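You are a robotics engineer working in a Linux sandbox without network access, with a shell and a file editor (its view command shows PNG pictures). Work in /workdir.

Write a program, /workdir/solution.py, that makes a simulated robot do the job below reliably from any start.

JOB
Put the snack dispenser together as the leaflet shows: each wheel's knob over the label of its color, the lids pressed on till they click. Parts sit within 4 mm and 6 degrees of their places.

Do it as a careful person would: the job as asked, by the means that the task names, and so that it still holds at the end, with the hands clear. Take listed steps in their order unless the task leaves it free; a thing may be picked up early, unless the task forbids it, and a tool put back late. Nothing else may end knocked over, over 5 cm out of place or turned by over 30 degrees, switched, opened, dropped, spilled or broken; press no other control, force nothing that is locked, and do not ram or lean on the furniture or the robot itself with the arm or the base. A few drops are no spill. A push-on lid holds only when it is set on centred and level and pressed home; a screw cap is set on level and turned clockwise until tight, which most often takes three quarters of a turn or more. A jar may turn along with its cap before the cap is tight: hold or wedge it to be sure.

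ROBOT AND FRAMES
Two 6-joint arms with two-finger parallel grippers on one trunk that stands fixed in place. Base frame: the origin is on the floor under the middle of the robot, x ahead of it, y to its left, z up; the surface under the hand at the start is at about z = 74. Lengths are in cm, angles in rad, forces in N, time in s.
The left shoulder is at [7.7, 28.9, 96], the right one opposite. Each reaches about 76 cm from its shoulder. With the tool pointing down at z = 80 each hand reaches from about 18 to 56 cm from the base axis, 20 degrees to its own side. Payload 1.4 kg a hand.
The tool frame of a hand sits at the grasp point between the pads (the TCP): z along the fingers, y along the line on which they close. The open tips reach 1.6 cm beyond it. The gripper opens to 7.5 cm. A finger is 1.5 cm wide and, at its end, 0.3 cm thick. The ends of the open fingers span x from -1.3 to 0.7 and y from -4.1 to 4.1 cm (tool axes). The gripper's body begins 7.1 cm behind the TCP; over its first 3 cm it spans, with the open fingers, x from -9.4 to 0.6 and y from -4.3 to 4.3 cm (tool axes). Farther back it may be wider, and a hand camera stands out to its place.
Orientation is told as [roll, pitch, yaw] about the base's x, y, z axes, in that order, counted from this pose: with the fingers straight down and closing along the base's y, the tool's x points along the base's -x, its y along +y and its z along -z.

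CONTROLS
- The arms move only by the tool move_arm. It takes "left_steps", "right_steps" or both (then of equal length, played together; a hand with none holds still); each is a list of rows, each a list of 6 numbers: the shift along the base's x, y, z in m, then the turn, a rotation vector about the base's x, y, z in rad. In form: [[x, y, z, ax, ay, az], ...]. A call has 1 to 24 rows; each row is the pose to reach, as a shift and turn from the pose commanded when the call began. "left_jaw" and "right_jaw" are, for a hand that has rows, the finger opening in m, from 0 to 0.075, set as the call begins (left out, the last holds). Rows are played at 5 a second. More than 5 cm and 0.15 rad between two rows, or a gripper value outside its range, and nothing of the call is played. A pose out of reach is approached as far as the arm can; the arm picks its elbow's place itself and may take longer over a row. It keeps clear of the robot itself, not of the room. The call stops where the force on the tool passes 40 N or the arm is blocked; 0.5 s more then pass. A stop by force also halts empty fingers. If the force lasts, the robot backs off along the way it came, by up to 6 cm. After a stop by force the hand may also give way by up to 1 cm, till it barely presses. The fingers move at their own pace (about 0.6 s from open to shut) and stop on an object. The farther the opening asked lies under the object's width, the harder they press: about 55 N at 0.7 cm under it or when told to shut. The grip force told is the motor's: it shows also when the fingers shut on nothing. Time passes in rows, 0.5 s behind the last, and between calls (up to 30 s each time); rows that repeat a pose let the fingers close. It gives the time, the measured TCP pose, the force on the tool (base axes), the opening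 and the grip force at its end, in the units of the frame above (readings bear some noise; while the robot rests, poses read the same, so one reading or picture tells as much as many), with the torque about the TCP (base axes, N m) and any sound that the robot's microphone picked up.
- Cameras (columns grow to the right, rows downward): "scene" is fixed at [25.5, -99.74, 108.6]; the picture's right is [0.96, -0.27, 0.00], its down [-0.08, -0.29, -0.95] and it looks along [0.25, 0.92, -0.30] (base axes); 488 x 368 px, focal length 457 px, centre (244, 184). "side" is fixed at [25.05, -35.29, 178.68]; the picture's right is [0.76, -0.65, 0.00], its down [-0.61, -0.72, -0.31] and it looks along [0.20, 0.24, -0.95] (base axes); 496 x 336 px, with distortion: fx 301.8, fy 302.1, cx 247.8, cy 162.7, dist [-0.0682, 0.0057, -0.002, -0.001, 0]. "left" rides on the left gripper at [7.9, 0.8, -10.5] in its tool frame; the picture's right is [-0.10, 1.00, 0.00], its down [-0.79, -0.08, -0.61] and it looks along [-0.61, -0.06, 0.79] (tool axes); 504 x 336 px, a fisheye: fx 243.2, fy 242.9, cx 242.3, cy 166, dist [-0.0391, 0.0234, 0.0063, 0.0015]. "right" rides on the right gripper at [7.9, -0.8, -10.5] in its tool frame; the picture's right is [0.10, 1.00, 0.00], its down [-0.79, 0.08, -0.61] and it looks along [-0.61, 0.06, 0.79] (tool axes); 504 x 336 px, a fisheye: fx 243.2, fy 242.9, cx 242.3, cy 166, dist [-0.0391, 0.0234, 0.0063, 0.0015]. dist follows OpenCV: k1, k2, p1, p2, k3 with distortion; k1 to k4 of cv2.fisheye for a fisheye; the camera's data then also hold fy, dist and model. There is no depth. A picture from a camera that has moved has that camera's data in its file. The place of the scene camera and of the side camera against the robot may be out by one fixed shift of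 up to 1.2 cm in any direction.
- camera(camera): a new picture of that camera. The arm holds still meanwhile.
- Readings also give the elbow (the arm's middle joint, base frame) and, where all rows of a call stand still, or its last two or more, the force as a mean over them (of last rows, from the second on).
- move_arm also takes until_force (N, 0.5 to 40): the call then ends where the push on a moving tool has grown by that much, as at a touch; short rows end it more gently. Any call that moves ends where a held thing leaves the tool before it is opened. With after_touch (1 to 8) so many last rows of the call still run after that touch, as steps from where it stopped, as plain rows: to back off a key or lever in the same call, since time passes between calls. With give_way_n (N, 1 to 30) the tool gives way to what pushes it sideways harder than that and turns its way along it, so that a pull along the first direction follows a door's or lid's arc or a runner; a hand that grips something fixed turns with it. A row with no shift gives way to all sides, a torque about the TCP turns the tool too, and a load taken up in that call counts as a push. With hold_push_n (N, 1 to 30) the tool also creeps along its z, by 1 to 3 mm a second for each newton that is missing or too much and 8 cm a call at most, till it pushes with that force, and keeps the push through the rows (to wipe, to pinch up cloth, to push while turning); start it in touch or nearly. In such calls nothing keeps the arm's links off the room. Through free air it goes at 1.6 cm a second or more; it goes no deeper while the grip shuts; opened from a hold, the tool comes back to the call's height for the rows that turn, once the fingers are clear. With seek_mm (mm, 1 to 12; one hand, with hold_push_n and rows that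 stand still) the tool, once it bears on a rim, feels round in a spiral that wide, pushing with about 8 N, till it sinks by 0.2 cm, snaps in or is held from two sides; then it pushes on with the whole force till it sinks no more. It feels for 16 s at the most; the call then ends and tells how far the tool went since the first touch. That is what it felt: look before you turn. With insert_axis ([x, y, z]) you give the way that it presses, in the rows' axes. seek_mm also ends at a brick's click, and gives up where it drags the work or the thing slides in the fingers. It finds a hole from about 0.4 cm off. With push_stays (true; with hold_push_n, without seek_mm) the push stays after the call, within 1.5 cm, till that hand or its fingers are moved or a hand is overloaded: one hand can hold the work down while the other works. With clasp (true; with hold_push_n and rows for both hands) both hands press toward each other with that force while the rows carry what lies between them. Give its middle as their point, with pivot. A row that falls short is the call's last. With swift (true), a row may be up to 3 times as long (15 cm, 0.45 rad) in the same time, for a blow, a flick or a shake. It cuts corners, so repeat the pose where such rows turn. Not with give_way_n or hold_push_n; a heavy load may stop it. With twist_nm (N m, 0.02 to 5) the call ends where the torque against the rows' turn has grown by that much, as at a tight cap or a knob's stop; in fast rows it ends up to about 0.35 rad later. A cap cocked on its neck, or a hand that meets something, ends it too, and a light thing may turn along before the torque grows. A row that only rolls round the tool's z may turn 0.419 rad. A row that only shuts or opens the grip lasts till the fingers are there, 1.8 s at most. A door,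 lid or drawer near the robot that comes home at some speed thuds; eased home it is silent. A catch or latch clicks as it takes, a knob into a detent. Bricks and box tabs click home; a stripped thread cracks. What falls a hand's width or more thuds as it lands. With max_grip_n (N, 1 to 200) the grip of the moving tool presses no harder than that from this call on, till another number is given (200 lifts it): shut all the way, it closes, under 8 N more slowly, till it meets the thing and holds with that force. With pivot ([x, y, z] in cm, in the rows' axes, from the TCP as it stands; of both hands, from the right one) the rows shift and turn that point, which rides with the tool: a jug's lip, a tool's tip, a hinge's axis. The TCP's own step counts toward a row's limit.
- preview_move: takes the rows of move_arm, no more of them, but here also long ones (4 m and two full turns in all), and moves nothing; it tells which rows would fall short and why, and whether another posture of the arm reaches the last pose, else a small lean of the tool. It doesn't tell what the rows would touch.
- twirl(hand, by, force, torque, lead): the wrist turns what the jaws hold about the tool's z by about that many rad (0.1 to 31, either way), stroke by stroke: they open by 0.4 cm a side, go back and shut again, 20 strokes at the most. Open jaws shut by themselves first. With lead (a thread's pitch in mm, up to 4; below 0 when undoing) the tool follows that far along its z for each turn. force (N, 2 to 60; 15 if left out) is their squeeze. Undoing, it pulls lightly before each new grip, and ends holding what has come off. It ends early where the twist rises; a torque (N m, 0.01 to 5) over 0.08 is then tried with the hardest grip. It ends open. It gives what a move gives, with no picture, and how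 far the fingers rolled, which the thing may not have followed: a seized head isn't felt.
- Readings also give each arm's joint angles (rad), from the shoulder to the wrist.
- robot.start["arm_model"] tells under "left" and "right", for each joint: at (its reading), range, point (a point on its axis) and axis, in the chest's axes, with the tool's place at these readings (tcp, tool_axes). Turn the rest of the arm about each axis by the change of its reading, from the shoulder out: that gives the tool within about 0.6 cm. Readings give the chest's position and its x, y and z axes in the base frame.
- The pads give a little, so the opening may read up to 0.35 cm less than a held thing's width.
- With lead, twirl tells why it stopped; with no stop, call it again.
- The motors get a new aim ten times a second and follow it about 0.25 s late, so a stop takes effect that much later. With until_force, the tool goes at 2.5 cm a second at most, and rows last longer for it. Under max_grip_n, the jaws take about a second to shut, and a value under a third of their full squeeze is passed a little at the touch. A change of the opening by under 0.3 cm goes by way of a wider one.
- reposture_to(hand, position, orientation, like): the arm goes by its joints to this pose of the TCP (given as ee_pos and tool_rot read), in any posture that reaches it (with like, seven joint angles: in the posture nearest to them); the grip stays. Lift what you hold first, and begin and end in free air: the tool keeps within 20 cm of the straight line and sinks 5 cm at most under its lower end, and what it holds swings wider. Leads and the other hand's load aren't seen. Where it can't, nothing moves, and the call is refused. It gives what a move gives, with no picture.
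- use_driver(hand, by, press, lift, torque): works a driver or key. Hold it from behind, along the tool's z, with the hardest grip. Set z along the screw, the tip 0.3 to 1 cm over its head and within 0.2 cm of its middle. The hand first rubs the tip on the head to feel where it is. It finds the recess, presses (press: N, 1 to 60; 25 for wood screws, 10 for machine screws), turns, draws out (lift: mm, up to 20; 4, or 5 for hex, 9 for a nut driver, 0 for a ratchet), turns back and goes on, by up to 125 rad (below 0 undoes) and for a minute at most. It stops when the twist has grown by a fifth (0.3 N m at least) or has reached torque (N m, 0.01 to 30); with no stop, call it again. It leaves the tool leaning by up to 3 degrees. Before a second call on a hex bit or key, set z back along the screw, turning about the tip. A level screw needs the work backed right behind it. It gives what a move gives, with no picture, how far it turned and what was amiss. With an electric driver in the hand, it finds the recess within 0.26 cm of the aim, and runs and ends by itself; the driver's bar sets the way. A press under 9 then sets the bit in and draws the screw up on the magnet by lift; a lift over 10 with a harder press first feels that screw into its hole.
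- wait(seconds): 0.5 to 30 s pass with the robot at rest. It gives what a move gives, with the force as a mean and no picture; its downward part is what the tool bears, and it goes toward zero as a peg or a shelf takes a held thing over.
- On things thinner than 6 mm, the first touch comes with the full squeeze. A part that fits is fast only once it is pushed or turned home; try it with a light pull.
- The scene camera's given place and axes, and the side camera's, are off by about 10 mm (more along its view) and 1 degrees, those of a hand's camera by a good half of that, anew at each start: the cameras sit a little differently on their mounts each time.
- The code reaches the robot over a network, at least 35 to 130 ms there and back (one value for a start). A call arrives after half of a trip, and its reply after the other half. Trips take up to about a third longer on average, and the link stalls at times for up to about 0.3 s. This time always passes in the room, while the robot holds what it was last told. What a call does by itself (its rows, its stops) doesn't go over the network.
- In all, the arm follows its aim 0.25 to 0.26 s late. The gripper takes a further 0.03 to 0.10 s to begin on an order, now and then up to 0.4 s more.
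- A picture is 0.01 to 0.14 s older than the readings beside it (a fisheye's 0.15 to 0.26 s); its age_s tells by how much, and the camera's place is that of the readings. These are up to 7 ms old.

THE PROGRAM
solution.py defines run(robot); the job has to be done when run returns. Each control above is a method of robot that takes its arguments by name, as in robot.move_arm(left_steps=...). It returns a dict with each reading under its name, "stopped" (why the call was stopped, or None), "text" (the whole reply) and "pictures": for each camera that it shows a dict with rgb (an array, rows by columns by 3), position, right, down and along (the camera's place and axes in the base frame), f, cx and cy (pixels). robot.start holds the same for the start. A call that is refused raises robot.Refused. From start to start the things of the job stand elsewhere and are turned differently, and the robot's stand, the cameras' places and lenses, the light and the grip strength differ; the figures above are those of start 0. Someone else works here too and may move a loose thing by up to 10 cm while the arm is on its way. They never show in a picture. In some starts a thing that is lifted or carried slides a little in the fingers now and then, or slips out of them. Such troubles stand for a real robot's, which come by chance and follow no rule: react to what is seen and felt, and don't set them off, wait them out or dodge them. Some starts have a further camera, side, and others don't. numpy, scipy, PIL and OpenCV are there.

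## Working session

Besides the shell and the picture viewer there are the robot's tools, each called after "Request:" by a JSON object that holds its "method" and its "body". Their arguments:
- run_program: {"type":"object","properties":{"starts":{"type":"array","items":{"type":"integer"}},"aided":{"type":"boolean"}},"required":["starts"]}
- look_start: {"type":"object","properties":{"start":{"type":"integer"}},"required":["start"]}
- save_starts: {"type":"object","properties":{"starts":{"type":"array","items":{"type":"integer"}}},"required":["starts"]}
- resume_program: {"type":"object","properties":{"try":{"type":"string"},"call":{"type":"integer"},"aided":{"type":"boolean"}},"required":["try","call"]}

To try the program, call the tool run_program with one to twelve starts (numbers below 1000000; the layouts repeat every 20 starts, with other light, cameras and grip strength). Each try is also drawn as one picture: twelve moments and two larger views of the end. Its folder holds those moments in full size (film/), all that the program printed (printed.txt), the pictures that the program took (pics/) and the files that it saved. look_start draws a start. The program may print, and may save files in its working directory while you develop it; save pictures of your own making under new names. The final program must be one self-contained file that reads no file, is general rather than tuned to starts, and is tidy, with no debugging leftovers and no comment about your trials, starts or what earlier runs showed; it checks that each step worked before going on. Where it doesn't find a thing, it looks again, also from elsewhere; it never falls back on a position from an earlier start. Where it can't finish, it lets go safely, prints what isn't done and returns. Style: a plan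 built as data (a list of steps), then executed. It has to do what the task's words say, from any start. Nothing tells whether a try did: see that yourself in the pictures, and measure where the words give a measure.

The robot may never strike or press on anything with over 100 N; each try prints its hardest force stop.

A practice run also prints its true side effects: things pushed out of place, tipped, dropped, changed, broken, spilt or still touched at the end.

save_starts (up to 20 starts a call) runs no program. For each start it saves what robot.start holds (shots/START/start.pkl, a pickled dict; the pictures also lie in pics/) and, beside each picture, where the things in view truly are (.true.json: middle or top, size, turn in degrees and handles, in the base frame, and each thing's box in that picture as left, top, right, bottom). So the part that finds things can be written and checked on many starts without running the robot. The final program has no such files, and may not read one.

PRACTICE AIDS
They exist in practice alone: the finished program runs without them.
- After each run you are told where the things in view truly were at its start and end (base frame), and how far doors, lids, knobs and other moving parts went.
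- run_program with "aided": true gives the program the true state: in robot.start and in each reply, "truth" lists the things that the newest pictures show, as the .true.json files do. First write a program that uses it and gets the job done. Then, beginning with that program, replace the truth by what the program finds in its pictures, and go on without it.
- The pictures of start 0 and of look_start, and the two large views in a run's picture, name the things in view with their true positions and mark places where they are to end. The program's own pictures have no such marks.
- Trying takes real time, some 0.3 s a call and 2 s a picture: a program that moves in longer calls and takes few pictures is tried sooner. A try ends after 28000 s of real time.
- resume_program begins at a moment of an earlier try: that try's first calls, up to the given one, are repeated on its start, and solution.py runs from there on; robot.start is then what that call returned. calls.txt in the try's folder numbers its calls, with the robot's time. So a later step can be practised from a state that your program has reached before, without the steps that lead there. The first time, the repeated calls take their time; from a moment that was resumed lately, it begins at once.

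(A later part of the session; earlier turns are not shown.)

```bash
cd /workdir/dev; cat src/1_geom.py src/2_shapes.py src/3_vision.py
```

```text
"""Assembles the snack dispenser.

The hand cameras fit edge models of the parts. A Kalman filter keeps the parts'
poses together with each arm's errors. Lengths are in cm, angles in rad.
"""
from collections import Counter, namedtuple
from copy import deepcopy
from functools import cached_property, lru_cache, partial
from itertools import chain, combinations, product
from operator import attrgetter

import cv2
import numpy as np
from scipy.linalg import block_diag
from scipy.spatial import ConvexHull
from scipy.spatial.transform import Rotation

TABLE = 74.0
SIDE = {'left': 1.0, 'right': -1.0}
OTHER = {'left': 'right', 'right': 'left'}
DEG = np.pi / 180
UP = np.array([0.0, 0.0, 1.0])


class Trouble(Exception):
    """A step did not work out."""


# ------------------------------------------------------------------ geometry

def rot(vector):
    return cv2.Rodrigues(np.asarray(vector, float))[0]


def rx(angle):
    return rot([angle, 0, 0])


def ry(angle):
    return rot([0, angle, 0])


def rz(angle):
    return rot([0, 0, angle])


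def pose(R=None, p=(0, 0, 0)):
    T = np.eye(4)
    if R is not None:
        T[:3, :3] = R
    T[:3, 3] = p
    return T


def inv(T):
    return pose(T[:3, :3].T, -T[:3, :3].T @ T[:3, 3])


def place(T, points):
    """Points moved by a pose, or by each of a stack of poses."""
    return np.asarray(points, float) @ np.swapaxes(T[..., :3, :3], -1, -2) + T[..., None, :3, 3]


def shifted(T, shift):
    out = T.copy()
    out[..., :3, 3] += shift
    return out


def twist(T, step):
    """T shifted by step[:3] and turned about its own origin by step[3:]."""
    return pose(rot(step[3:]) @ T[:3, :3], T[:3, 3] + step[:3])


def twisted(poses, steps):
    """The same for stacks of poses and twists."""
    out = shifted(poses, steps[:, :3])
    out[:, :3, :3] = Rotation.from_rotvec(steps[:, 3:]).as_matrix() @ poses[:, :3, :3]
    return out


def gap(A, B):
    """The twist that takes B to A."""
    return np.r_[A[:3, 3] - B[:3, 3], Rotation.from_matrix(A[:3, :3] @ B[:3, :3].T).as_rotvec()]


def lever(arm):
    """Carries a twist over to a point that lies `arm` away."""
    A = np.eye(6)
    A[:3, 3:] = np.cross(arm, np.eye(3))
    return A


def unit(v):
    return v / (np.linalg.norm(v, axis=-1, keepdims=True) + 1e-12)


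def norm(v):
    return np.linalg.norm(v, axis=-1)


def yaw_of(T):
    return np.arctan2(T[1, 0], T[0, 0])


# ---------------------------------------------------------------- kinematics

DOWN = np.diag([-1.0, 1.0, -1.0])
FLANGE = np.array([[0.0, 0, 1], [0, 1, 0], [-1, 0, 0]])
UPPER, FORE, KINK = 26.4, np.hypot(24.5, 6), np.arctan2(24.5, 6)
WRIST, HAND = 7.4, np.array([16.63, 0, -4.4])
JOINT_LOW = np.array([-2.5, -1.53, -KINK, -1.535, -1.535, -2.059])
JOINT_HIGH = np.array([2.5, 2.05, 1.48, 1.535, 1.535, 2.059])


def shoulder(hand):
    return np.array([6.0, 30.0 * SIDE[hand], 96.0])


def skeleton(hand, q):
    """Elbow and both wrist joints for: base yaw, shoulder, elbow, wrist pitch, wrist yaw, roll."""
    angles = np.cumsum(q[..., 1:4], -1) + [0, KINK, np.pi / 2]
    out = 2 + np.cumsum([UPPER, FORE, WRIST] * np.sin(angles), -1)
    up = np.cumsum([UPPER, FORE, WRIST] * np.cos(angles), -1)
    return shoulder(hand) + np.stack([out * np.cos(q[..., :1]), out * np.sin(q[..., :1]), up], -1)


def forward(hand, q):
    """Tool pose for joint angles, or for rows of them."""
    arm = Rotation.from_euler('ZY', np.stack([q[..., 0], q[..., 1:4].sum(-1)], -1))
    R = (arm * Rotation.from_euler('ZX', q[..., 4:])).as_matrix()
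    T = np.zeros(q.shape[:-1] + (4, 4))
    T[..., :3, :3], T[..., :3, 3], T[..., 3, 3] = R @ FLANGE, skeleton(hand, q)[..., 2, :] + R @ HAND, 1
    return T


def sag_torques(q):
    """What gravity puts on shoulder, elbow and wrist pitch, in N m."""
    wrist = 0.6 * np.cos(q[..., 1:4].sum(-1))
    elbow = 4.9 * np.cos(q[..., 1] + q[..., 2] - 0.24) + wrist
    return np.stack([8.4 * np.sin(q[..., 1]) + elbow, elbow, wrist], -1)


def inverse(hand, T):
    """Joint angles for a pose or a stack of poses; the elbow is straight where out of reach."""
    R = T[..., :3, :3] @ FLANGE.T
    w = T[..., :3, 3] - R @ HAND - shoulder(hand)
    yaw = np.arctan2(w[..., 1], w[..., 0])
    c, s = np.cos(yaw)[..., None], np.sin(yaw)[..., None]
    out, across = c * R[..., 0, :] + s * R[..., 1, :], c * R[..., 1, :] - s * R[..., 0, :]
    pitch = np.arctan2(-R[..., 2, 0], out[..., 0])
    r = np.hypot(w[..., 0], w[..., 1]) - 2 - WRIST * np.cos(pitch)
    h = w[..., 2] + WRIST * np.sin(pitch)
    bend = np.arccos(np.clip((r * r + h * h - UPPER ** 2 - FORE ** 2) / (2 * UPPER * FORE), -1, 1))
    lean = np.arctan2(r, h) - np.arctan2(FORE * np.sin(bend), UPPER + FORE * np.cos(bend))
    return np.stack([yaw, lean, bend - KINK, pitch - lean - bend + KINK,
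                     np.arcsin(np.clip(across[..., 0], -1, 1)),
                     np.arctan2(-across[..., 2], across[..., 1])], -1)


def tool_pose(point, heading, tilt, roll=0.0):
    """Fingers down, leant by `tilt` so that they point toward `heading`."""
    return pose(rz(heading) @ ry(-tilt) @ DOWN @ rz(roll), point)


def read_pose(reply, hand):
    R = Rotation.from_euler('xyz', reply[hand + '_tool_rot']).as_matrix()
    return pose(R @ DOWN, reply[hand + '_ee_pos'])


# -------------------------------------------------------------------- shapes

class Shape:
    """Edges to look for, convex solids that hide edges, and boxes to keep clear of.

    An edge's `lit` points to the side of it that is usually the brighter one.
    """
    SPACING = 0.35

    def __init__(self):
        self.frame = np.eye(4)
        self.rows, self.solids = [], []

    def line(self, a, b, lit=(0, 0, 0), radius=0.0):
        a, b = place(self.frame, [a, b])
        length = norm(b - a)
        n = max(1, int((length - 0.3) / self.SPACING))
        for t in 0.5 + (np.arange(n) - (n - 1) / 2) / n * max(length - 0.3, 0) / length:
            self.rows.append(np.r_[a + t * (b - a), (b - a) / length, self.frame[:3, :3] @ lit, radius])

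    def arc(self, centre, r, lit=0, start=0.0, sweep=2 * np.pi):
        n = int(max(12 * sweep / (2 * np.pi), r * sweep / self.SPACING))
        R = self.frame[:3, :3]
        for angle in start + (np.arange(n) + 0.5) / n * sweep:
            u = np.array([np.cos(angle), np.sin(angle), 0])
            self.rows.append(np.r_[place(self.frame, [centre + r * u])[0], R @ np.cross(UP, u), R @ u * lit, 0])

    def rect(self, centre, hx, hy, lit=0, r=0.0):
        for k, (a, b) in enumerate([(hx, hy), (hy, hx)] * 2):
            R = rz(k * np.pi / 2)
            self.line(centre + R @ [a, r - b, 0], centre + R @ [a, b - r, 0], R[:, 0] * lit)
            if r:
                self.arc(centre + R @ [a - r, b - r, 0], r, lit, k * np.pi / 2, np.pi / 2)

    def posts(self, hx, hy, low, high):
        for x, y in product((-hx, hx), (-hy, hy)):
            self.line((x, y, low), (x, y, high))

    def rod(self, x, r, low, high):
        for side in (-r, r):
            self.line((x, 0, low), (x, 0, high), radius=side)
        self.hull([(x + r * np.cos(a), r * np.sin(a), z) for a in np.arange(8) * np.pi / 4 for z in (low, high)])

    def hull(self, points):
        planes = ConvexHull(place(self.frame, points)).equations
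        self.solids.append(planes[np.unique(planes.round(4), axis=0, return_index=True)[1]])

    def block(self, xs, ys, zs):
        self.hull(list(product(xs, ys, zs)))

    def slab(self, hx, hy, r, height):
        self.hull([(i * (hx - a), j * (hy - b), z) for i, j in product((-1, 1), repeat=2)
                   for a, b in ((0, 0.8 * r), (0.8 * r, 0)) for z in (0, height)])

    def finish(self, *boxes):
        """Each box is given by its lowest and highest x, y and z."""
        rows = np.array(self.rows)
        self.points, self.ways, self.lit, self.radius = rows[:, :3], rows[:, 3:6], rows[:, 6:9], rows[:, 9]
        most = max([len(planes) for planes in self.solids] + [1])
        self.planes = np.array([np.vstack([planes] + [planes[:1]] * (most - len(planes)))
                                for planes in self.solids]).reshape(-1, most, 4)
        self.boxes = np.array(boxes, float).reshape(-1, 3, 2)
        self.skin = np.vstack([np.zeros((0, 3))] + [box_skin(box) for box in self.boxes])
        return self

    @cached_property
    def body(self):
        """Points spread evenly inside the boxes."""
        rng = np.random.default_rng(0)
        sizes = np.ptp(self.boxes, axis=2)
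        shares = np.maximum(sizes, 1).prod(1)
        k = rng.choice(len(shares), 80, p=shares / shares.sum())
        return self.boxes[k].mean(2) + rng.uniform(-0.45, 0.45, (80, 3)) * sizes[k]

    @cached_property
    def middle(self):
        return self.body.mean(0)

    def __deepcopy__(self, memo):
        return self


def box_skin(box, spacing=2.2):
    grid = np.stack(np.meshgrid(*[np.linspace(a, b, 2 + int((b - a) / spacing)) for a, b in box]), -1).reshape(-1, 3)
    return grid[np.isclose(grid[:, :, None], box).any((1, 2))]


def both(half):
    return -half, half


SOCKET_X, CHUTE_X = 10.8, 4.7
LABEL_Y, LABEL_Z = -4.76, 1.68


def foot_shape():
    s = Shape()
    s.slab(12.94, 6.42, 1.6, 1.68)
    s.rect((0, 0, 1.68), 12.91, 6.39, 1, 1.6)
    s.rect((0, 0, 0.18), 12.94, 6.42, 1, 1.6)
    for k in (-1, 1):
        s.rod(k * SOCKET_X, 1.54, 1.68, 3.8)
        s.arc((k * SOCKET_X, 0, 3.8), 1.54)
        s.arc((k * SOCKET_X, 0, 3.8), 1.02, 1)
        s.arc((k * SOCKET_X, 0, 1.68), 1.54, 1)
        s.rect((k * CHUTE_X, LABEL_Y, LABEL_Z), 4.035, 1.24, -1)
    return s.finish([both(13), both(6.5), (0, 1.8)],
                    *[[(x - 1.5, x + 1.5), both(1.5), (1.8, 3.8)] for x in both(SOCKET_X)])


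def bridge_shape():
    s = Shape()
    s.slab(12.47, 2.8, 0.9, 1.6)
    s.rect((0, 0, 0.06), 12.46, 2.78, 0, 0.9)
    s.rect((0, 0, 1.6), 12.5, 2.82, 0, 0.9)
    for k in (-1, 1):
        s.arc((k * SOCKET_X, 0, 1.6), 0.62, 1)
        s.rect((k * CHUTE_X, 0, 1.6), 2.25, 1.85, 1)
    return s.finish([both(12.5), both(2.8), (0, 1.6)])


def block_shape():
    s = Shape()
    s.block(both(6.5), both(2.8), (0, 2.6))
    s.posts(6.5, 2.8, 0, 2.6)
    for z in (0.13, 2.6):
        s.rect((0, 0, z), 6.5, 2.8)
    return s.finish([both(6.5), both(2.8), (0, 2.6)])


def leaflet_shape():
    s = Shape()
    s.frame = pose(rx(62 * DEG), (0, -2.6, 13.4))
    s.block(both(21), both(14.85), (-0.3, 0))
    s.rect((0, 0, 0), 21, 14.85, -1)
    return s.finish(*[[both(21), (0.53 * z - 9.7, 9.7), (z, z + 4.4)] for z in np.arange(6) * 4.4])


def leg_shape():
    s = Shape()
    s.rod(0, 0.98, 0, 8.5)
    s.rod(0, 0.58, 8.5, 10.3)
    for z, r in ((0, 0.98), (8.52, 0.98), (10.48, 0.47)):
        s.arc((0, 0, z), r)
    return s.finish([both(1), both(1), (0, 8.5)], [both(0.6), both(0.6), (8.5, 10.5)])


def chute_shape():
    s = Shape()
    hx, hy, wall, slot, low, floor, top = 2.8, 2.6, 0.31, 0.55, 2.4, 4.6, 8.8
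    s.block(both(2.2), both(1.8), (0, low))
    s.block(both(hx), both(hy), (low, floor))
    s.posts(2.2, 1.8, 0, low)
    s.rect((0, 0, 0), 2.2, 1.8)
    s.posts(hx, hy, low, top)
    s.rect((0, 0, low), hx, hy)
    for i in (-1, 1):
        s.block((i * hx, i * (hx - wall)), both(hy), (floor, top))
        s.line((i * hx, -hy, top), (i * hx, hy, top), (-i, 0, 0))
        s.line((i * (hx - wall), wall - hy, top), (i * (hx - wall), hy - wall, top), (i, 0, 0))
        s.line((-slot, i * hy, floor), (slot, i * hy, floor))
        for j in (-1, 1):
            s.block((i * slot, i * hx), (j * hy, j * (hy - wall)), (floor, top))
            for inset, lit in ((0, -j), (wall, j)):
                y = j * (hy - inset)
                s.line((i * (slot + 0.5), y, top), (i * (hx - inset), y, top), (0, lit, 0))
                s.line((i * slot, y, floor), (i * slot, y, top - 0.75))
    return s.finish([both(hx), both(hy), (low, top)], [both(2.2), both(1.8), (0, low)])


def canister_shape():
    s = Shape()
    hx, hy, wall, low, rim, top = 4.24, 2.93, 0.34, 1.29, 10.44, 11.2
    for i in (-1, 1):
        s.block((i * hx, i * (hx - wall)), both(hy), (rim, top))
        s.block(both(hx), (i * hy, i * (hy - wall)), (rim, top))
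    s.rect((0, 0, top), hx, hy, -1)
    s.rect((0, 0, top), hx - wall, hy - wall, 1)
    s.rect((0, 0, rim), hx, hy)
    s.rect((0, 0, rim), hx - wall, hy - wall)
    s.posts(4.2, 2.9, low, rim)
    s.rect((0, 0, low), 4.2, 2.9)
    s.rect((0, 0, 0.08), 2.45, 2.23)
    s.rect((0, 0, 1.49), 2.17, 1.96)
    return s.finish([both(4.2), both(2.9), (low, 6)], [both(2.45), both(2.25), (0, low)],
                    *[[(x - 0.15, x + 0.15), both(2.9), (6, top)] for x in both(4.07)],
                    *[[both(4.2), (y - 0.15, y + 0.15), (6, top)] for y in both(2.77)])


def lid_shape():
    s = Shape()
    s.block(both(4.33), both(3.02), (0.64, 0.97))
    s.block(both(3.8), both(2.41), (0, 0.64))
    s.rect((0, 0, 0.97), 4.33, 3.02, 1)
    s.rect((0, 0, 0.64), 4.33, 3.02, 1)
    s.rect((0, 0, 0), 3.8, 2.41, 1)
    s.rod(0, 0.83, 0.97, 2.22)
    s.arc((0, 0, 2.52), 1.05, -1)
    s.arc((0, 0, 0.97), 0.83, 1)
    return s.finish([both(4.3), both(3), (0, 1)], [both(1), both(1), (1, 2.7)])


def wheel_shape(paddles):
    s = Shape()
    axle = s.frame = pose(rx(-np.pi / 2))
    s.rod(0, 1.31, -3.67, -2.4)
    s.rod(0, 0.35, -2.4, -1.19)
    s.rod(0, 0.35, 2.93, 3.8)
    for z, r in ((-3.67, 1.31), (-2.4, 1.31), (3.8, 0.35)):
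        s.arc((0, 0, z), r)
    for k in range(paddles):
        s.frame = axle @ pose(rz(np.pi / 2 + np.pi * (1 + 2 * k) / paddles))
        s.block((0, 2.1), both(0.08), (-1.19, 2.93))
        s.line((2.1, 0, -1.19), (2.1, 0, 2.93))
        for z in (-1.19, 2.93):
            s.line((0.7, 0, z), (2.1, 0, z))
    return s.finish([both(1.9), (-1.2, 2.9), both(1.6)], [both(1.2), (-3.7, -2.4), both(1.2)],
                    [both(0.4), (-2.4, 3.8), both(0.4)])


SHAPES = {'foot': foot_shape(), 'bridge': bridge_shape(), 'block': block_shape(), 'leg': leg_shape(),
          'chute': chute_shape(), 'canister': canister_shape(), 'lid': lid_shape(),
          'orange': wheel_shape(4), 'green': wheel_shape(6), 'leaflet': leaflet_shape()}

PARTS = {'foot': 1, 'leaflet': 1, 'block': 1, 'leg': 2, 'bridge': 1, 'chute': 2, 'orange': 1, 'green': 1,
         'canister': 2, 'lid': 2}
FIXTURES = ('leaflet', 'block')
NAMES = {kind: kind + ' wheel' * (kind in ('orange', 'green')) for kind in PARTS}

# How each kind can rest on the table: first as it should stand, then as it may lie after a fall.
RESTS = {kind: [pose()] for kind in SHAPES}
RESTS['orange'], RESTS['green'] = [pose(p=1.58 * UP)], [pose(p=1.88 * UP)]
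RESTS['leg'] += [pose(ry(90 * DEG), (-4.7, 0, 0.98))]
RESTS['chute'] += [pose(ry(90 * DEG), (-5, 0, 2.8)), pose(ry(90 * DEG) @ rz(90 * DEG), (-5, 0, 2.6))]
RESTS['canister'] += [pose(ry(90 * DEG), (-6, 0, 4.22)), pose(ry(90 * DEG) @ rz(90 * DEG), (-6, 0, 2.92))]

# Each surface's lightness, warmth and greenness against the table's, from least to most.
BLACK, WOOD = [(-9, -0.6), both(0.3), both(0.15)], [(-1.2, 0.4), (0.35, 0.9), both(0.2)]
TINTS = {'table': [(-0.9, 0.6), both(0.04), both(0.05)], 'foot': BLACK, 'lid': BLACK, 'bridge': WOOD, 'block': WOOD,
         'orange': [both(9), (0.95, 9), both(9)], 'green': [both(9), both(9), (0.35, 9)],
         'canister': [(-0.9, 0.1), (-0.5, -0.06), (-0.05, 0.12)], 'chute': [(-0.8, 0.6), (0.035, 0.2), both(0.06)],
         'leg': [(-1.2, 0.6), (0.025, 0.3), both(0.06)], 'leaflet': [(0.2, 9), both(0.2), both(0.06)]}

FINGER_INNER = [(-0.47, 0.02, 1.5), (-1.75, 0.01, 0), (-3.27, 0.11, -1.7), (-4.9, 0.24, -3.4)]
FINGER_OUTER = [(0.64, 0.25, 1.4), (0.64, 0.51, 0), (0.64, 0.74, -1.3), (0.65, 1.31, -2.7), (0.65, 1.86, -4)]


@lru_cache(64)
def finger_outline(width):
    s = Shape()
    for k in (-1, 1):
        s.frame = pose(np.diag([1, k, 1]), (0, k * width / 2, 0))
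        for outline, lit in ((FINGER_INNER, -1), (FINGER_OUTER, 1)):
            for a, b in zip(outline, outline[1:]):
                s.line(a, b, (0, lit, 0))
        for y in (0.1, 0.2):
            s.line((0.51, y - 0.05, 1.6), (0.51, y + 0.05, 1.6), (0, 0, 1))
    return s.finish()


@lru_cache(64)
def hand_solid(width):
    """What the hand hides from a camera."""
    s = Shape()
    s.line((0, 0, 0), UP)
    for k in (-1, 1):
        s.frame = pose(np.diag([1, k, 1]), (0, k * width / 2, 0))
        s.hull([(0.8, -0.15, 1.8), (-0.6, -0.15, 1.8), (0.8, 0.45, 1.8), (-0.6, 0.45, 1.8), (0.9, -0.15, -7),
                (0.9, 3.2, -7), (-8, -0.15, -7), (-8, 3.2, -7), (0.9, 2.8, -5)])
    s.frame = np.eye(4)
    s.block((-9.5, 1.5), both(6), (-14, -6.3))
    return s.finish()


@lru_cache(64)
def hand_balls(width):
    """Balls (x, y, z, radius) that fill the hand."""
    balls = []
    for z, back, thick in ((1.45, -0.7, 0.3), (0.8, -1.2, 0.4), (0, -1.9, 0.52), (-1, -2.9, 0.8),
                           (-2, -4, 1.2), (-3.4, -5.8, 1.8), (-5.4, -9.2, 2.8)):
        r = thick / 2
        for x in np.linspace(back + r, 0.7 - r, 2 + int((0.7 - back) / (1.0 + thick))):
            balls += [(x, k * (width / 2 + r), z, r) for k in (-1, 1)]
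    balls += [(x, y, -7.6, 1.6) for x in (-8, -5.6, -3.2, -0.8) for y in np.linspace(-4.2, 4.2, 5)]
    balls += [(-4.4, 0, z, 3.3) for z in (-11, -14, -17)]
    balls += [(-8, 0, -9.5, 2.2), (-8.5, 0, -16.6, 3.2), (1.5, 0, -10, 1.8), (4.8, 0, -10.6, 1.6), (8.3, 0, -11.2, 2.6)]
    return np.array(balls)


# -------------------------------------------------------------------- vision

Edges = namedtuple('Edges', 'points pixels normals slopes lit weights')
Fit = namedtuple('Fit', 'step info pull support count')
BEARINGS = unit(np.array([v for v in product((-3, -1, 1, 3), repeat=3) if norm(v) > 2], float))


def camera_pose(picture):
    axes = np.array([picture['right'], picture['down'], picture['along']]).T
    return pose(Rotation.from_matrix(axes).as_matrix(), picture['position'])


def hidden(points, eye, bodies):
    """Which points the solids of the (shape, pose) pairs hide from the eye."""
    out = np.zeros(len(points), bool)
    for shape, T in bodies:
        if len(shape.planes) and len(points):
            local = place(inv(T), points)
            depth = -(shape.planes[..., :3] @ local.T + shape.planes[..., 3:] + 0.03)
            rate = shape.planes[..., :3] @ (place(inv(T), [eye]) - local).T + 1e-12
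            t = depth / rate
            out |= (np.where(rate < 0, t, 0).max(1) < np.where(rate > 0, t, 1).min(1).clip(max=1)).any(0)
    return out


def facing(shape, T, eye):
    """The shape's edge points and their ways as an eye sees them, and which it does not see end-on."""
    points, ways = place(T, shape.points), shape.ways @ T[:3, :3].T
    across = np.cross(ways, unit(points - eye))
    return points + unit(across) * shape.radius[:, None], ways, norm(across) > 0.3


@lru_cache
def probes(shape):
    """For each of the bearings: some edge points seen from there, then as many a little farther along."""
    out = []
    for eye in 40 * BEARINGS:
        points, ways, seen = facing(shape, pose(), eye)
        seen = np.flatnonzero(seen & ~hidden(points, eye, [(shape, pose())]))
        pick = seen[np.linspace(0, len(seen) - 1, 48).astype(int)]
        out.append(np.r_[points[pick], points[pick] + 0.1 * ways[pick]])
    return np.array(out)


def match(offsets, strengths, expected, sigma):
    """The likely offset of each edge point, and how sure that is."""
    p = strengths * np.exp(-0.5 * ((offsets - expected[:, None]) / sigma) ** 2)
    total = p.sum(1)
    return (p * offsets).sum(1) / (total + 1e-9), total / (total + 0.15)


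def likeness(tones, kind):
    """How well tones, taken against the table's, suit a kind of surface. Shade makes all warmer."""
    tones = tones + 0.12 * np.minimum(tones[:, :1], 0) * [0, 1, 0]
    low, high = np.transpose(TINTS[kind])
    return np.clip(0.5 + np.minimum(tones - low, high - tones) / [0.4, 0.04, 0.05], 0, 1).prod(1)


class View:
    """A fisheye picture and the pose T that its camera is believed to have."""

    def __init__(self, picture):
        self.T = camera_pose(picture)
        self.focal = np.array([picture['f'], picture.get('fy', picture['f'])])
        self.centre = np.array([picture['cx'], picture['cy']])
        self.bend = np.r_[np.array(picture['dist'])[::-1], 1]
        self.rgb = cv2.GaussianBlur(picture['rgb'].astype(np.float32), (0, 0), 0.5)
        self.size = np.array(self.rgb.shape[1::-1])
        light = self.rgb.mean(2)
        level = cv2.GaussianBlur(light, (0, 0), 6)[..., None] + 50
        colours = np.dstack([light, self.rgb[..., 0] - self.rgb[..., 2], 1.5 * (self.rgb[..., 1] - light)])
        self.gx, self.gy = [cv2.Scharr(colours, -1, *order, scale=1 / 32) / level for order in ((1, 0), (0, 1))]

    def pixels(self, points):
        c = (points - self.T[:3, 3]) @ self.T[:3, :3]
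        r = np.hypot(c[..., 0], c[..., 1]) + 1e-9
        angle = np.minimum(np.arctan2(r, c[..., 2]), 1.5)
        return c[..., :2] * (angle * np.polyval(self.bend, angle ** 2) / r)[..., None] * self.focal + self.centre

    def inside(self, pixels):
        return ((pixels > 3) & (pixels < self.size - 4)).all(-1) & (norm(pixels - self.centre) < 262)

    @cached_property
    def tones(self):
        """Lightness, warmth and greenness, as logarithms."""
        r, g, b = np.log(cv2.GaussianBlur(self.rgb, (0, 0), 1.0) + 8).transpose(2, 0, 1)
        return np.dstack([(r + g + b) / 3, r - b, g - (r + b) / 2])

    def sample(self, points, hiders, outlines=()):
        """Which points are in plain view and outside the outlines, and the tones there."""
        covered = np.zeros(self.rgb.shape[:2], np.uint8)
        for outline in map(self.pixels, outlines):
            if self.inside(outline).any():
                cv2.fillConvexPoly(covered, cv2.convexHull(outline.round().astype(np.int32)), 1)
        pixels = self.pixels(points)
        keep = np.flatnonzero(self.inside(pixels))
        columns, rows = pixels[keep].round().astype(int).T
        free = (covered[rows, columns] == 0) & ~hidden(points[keep], self.T[:3, 3], hiders)
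        return keep[free], self.tones[rows[free], columns[free]]

    def edges(self, shape, T, hiders):
        """The shape's edge points in view; slopes are pixels per twist of the shape."""
        eye = self.T[:3, 3]
        points, ways, seen = facing(shape, T, eye)
        keep = np.flatnonzero(seen & self.inside(self.pixels(points)))
        keep = keep[~hidden(points[keep], eye, [(shape, T)] + hiders)]
        points, pixels = points[keep], self.pixels(points[keep])
        moves = np.stack([(self.pixels(points + 0.01 * axis) - pixels) / 0.01 for axis in np.eye(3)], -1)
        along = np.einsum('nij,nj->ni', moves, ways[keep])
        normals = unit(along)[:, ::-1] * [-1, 1]
        lit = np.sign(np.einsum('ni,nij,nj->n', normals, moves, shape.lit[keep] @ T[:3, :3].T))
        slopes = np.concatenate([moves, np.cross((points - T[:3, 3])[:, None], moves)], -1)
        return Edges(points, pixels, normals, slopes, lit, np.minimum(1, norm(along) * Shape.SPACING / 4))

    def peaks(self, edges, reach):
        """Offsets and strengths of the picture's edges along each normal."""
        steps = np.arange(-reach - 0.5, reach + 0.6, 0.5)
        n = edges.normals
        tangents = n[:, ::-1] * [1, -1]
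        gx = gy = 0
        for shift in (-1.3, 0, 1.3):
            at = ((edges.pixels + shift * tangents)[:, None] + steps[:, None] * n[:, None]).astype(np.float32)
            gx = gx + cv2.remap(self.gx, at, None, cv2.INTER_CUBIC) / 3
            gy = gy + cv2.remap(self.gy, at, None, cv2.INTER_CUBIC) / 3
        across, along = [gx * u[:, 0, None, None] + gy * u[:, 1, None, None] for u in (n, tangents)]
        size = norm(across)
        before, here, after = size[:, :-2], size[:, 1:-1], size[:, 2:]
        strengths = ((here > before) & (here >= after)) * here ** 2 / (here ** 2 + 0.015 ** 2)
        strengths *= np.exp(-(norm(along)[:, 1:-1] / (here + 1e-6) / 0.45) ** 2)
        strengths *= np.where(across[:, 1:-1, 0] * edges.lit[:, None] < -0.5 * here, 0.15, 1)
        fine = (before - after) / np.minimum(before - 2 * here + after, -1e-9)
        return steps[1:-1] + 0.25 * np.clip(fine, -1, 1), strengths

    @cached_property
    def edge_maps(self):
        """Edge strength in eight directions, blurred much and little."""
        maps = {2.6: [], 1.2: []}
        for angle in np.arange(8) * np.pi / 8:
            c, s = np.cos(angle), np.sin(angle)
            across, along = ((self.gx * c + self.gy * s) ** 2).sum(2), ((self.gy * c - self.gx * s) ** 2).sum(2)
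            strength = np.maximum(across - 3 * along, 0) / (across + 0.025 ** 2)
            for blur, layers in maps.items():
                layer = cv2.GaussianBlur(strength, (0, 0), blur)
                layers.append(np.pad(layer - cv2.blur(layer, (21, 21)), 1))
        return np.array(list(maps.values()), np.float16)

    def strength(self, level, pixels, normals, mask=None):
        """The mean edge strength for each set of pixels."""
        layers = np.round(np.arctan2(normals[..., 1], normals[..., 0]) / np.pi * 8).astype(int) % 8
        columns, rows = np.moveaxis(np.clip(np.round(pixels) + 1, 0, self.size + 1).astype(int), -1, 0)
        found = self.edge_maps[level, layers, rows, columns].astype(np.float32)
        return (found if mask is None else found * mask[rows, columns]).mean(-1)

    def rate(self, level, shape, poses, mask):
        """How well a shape's edges lie on the picture's, for each of many poses."""
        eyes = np.einsum('nji,nj->ni', poses[:, :3, :3], self.T[:3, 3] - poses[:, :3, 3])
        pixels, ahead = np.split(self.pixels(place(poses, probes(shape)[(eyes @ BEARINGS.T).argmax(1)])), 2, 1)
        return self.strength(level, pixels, (ahead - pixels)[..., ::-1] * [-1, 1], mask)

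    def search(self, edges, spread):
        """The twist, of those that the spread allows, that lays most edge points on edges."""
        pick = slice(None, None, 1 + len(edges.points) // 110)
        pixels, slopes, normals = edges.pixels[pick], edges.slopes[pick], edges.normals[pick]
        values, vectors = np.linalg.eigh(spread)
        root = vectors * np.sqrt(np.maximum(values, 0))
        rng = np.random.default_rng(0)
        best = np.zeros((1, 6))
        for level, scale, tries, keep in ((0, 1.1, 1500, 40), (0, 0.3, 25, 30), (1, 0.15, 30, 15), (1, 0.07, 40, 1)):
            draws = np.vstack([best, np.repeat(best, tries, 0) + scale * rng.normal(size=(len(best) * tries, 6))])
            moved = pixels + np.einsum('nij,kj->kni', slopes, draws @ root.T, optimize=True)
            score = self.strength(level, moved, normals) - 0.001 * (draws ** 2).sum(1)
            best = draws[np.argsort(-score)[:keep]]
        return root @ best[0]

    def fit(self, shape, T, spread, hiders):
        """Fits the shape near T. Gives the twist, and its evidence in information form."""
        edges = self.edges(shape, T, hiders)
        if len(edges.points) < 12:
            return None
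        doubt = np.sqrt(np.einsum('nij,jk,nik->', edges.slopes, spread, edges.slopes) / len(edges.points))
        step = self.search(edges, spread) if doubt > 3 else np.zeros(6)
        for reach, sigmas in ((5, (2.2, 1.9, 1.6, 1.4, 1.2)), (3, (1.1, 1.0, 0.9, 0.8, 0.7, 0.7))):
            edges = self.edges(shape, twist(T, step), hiders)
            if len(edges.points) < 12:
                return None
            offsets, strengths = self.peaks(edges, reach)
            H = np.einsum('ni,nij->nj', edges.normals, edges.slopes)
            offsets = offsets + (H @ step)[:, None]
            for sigma in sigmas:
                found, sure = match(offsets, strengths, H @ step, sigma)
                weighted = H.T * sure * edges.weights / max(sigma, 1.0) ** 2
                info, pull = weighted @ H, weighted @ found
                step = spread @ np.linalg.solve(np.eye(6) + info @ spread, pull)
        return Fit(step, info, pull, np.average(sure, weights=edges.weights), edges.weights.sum())
```

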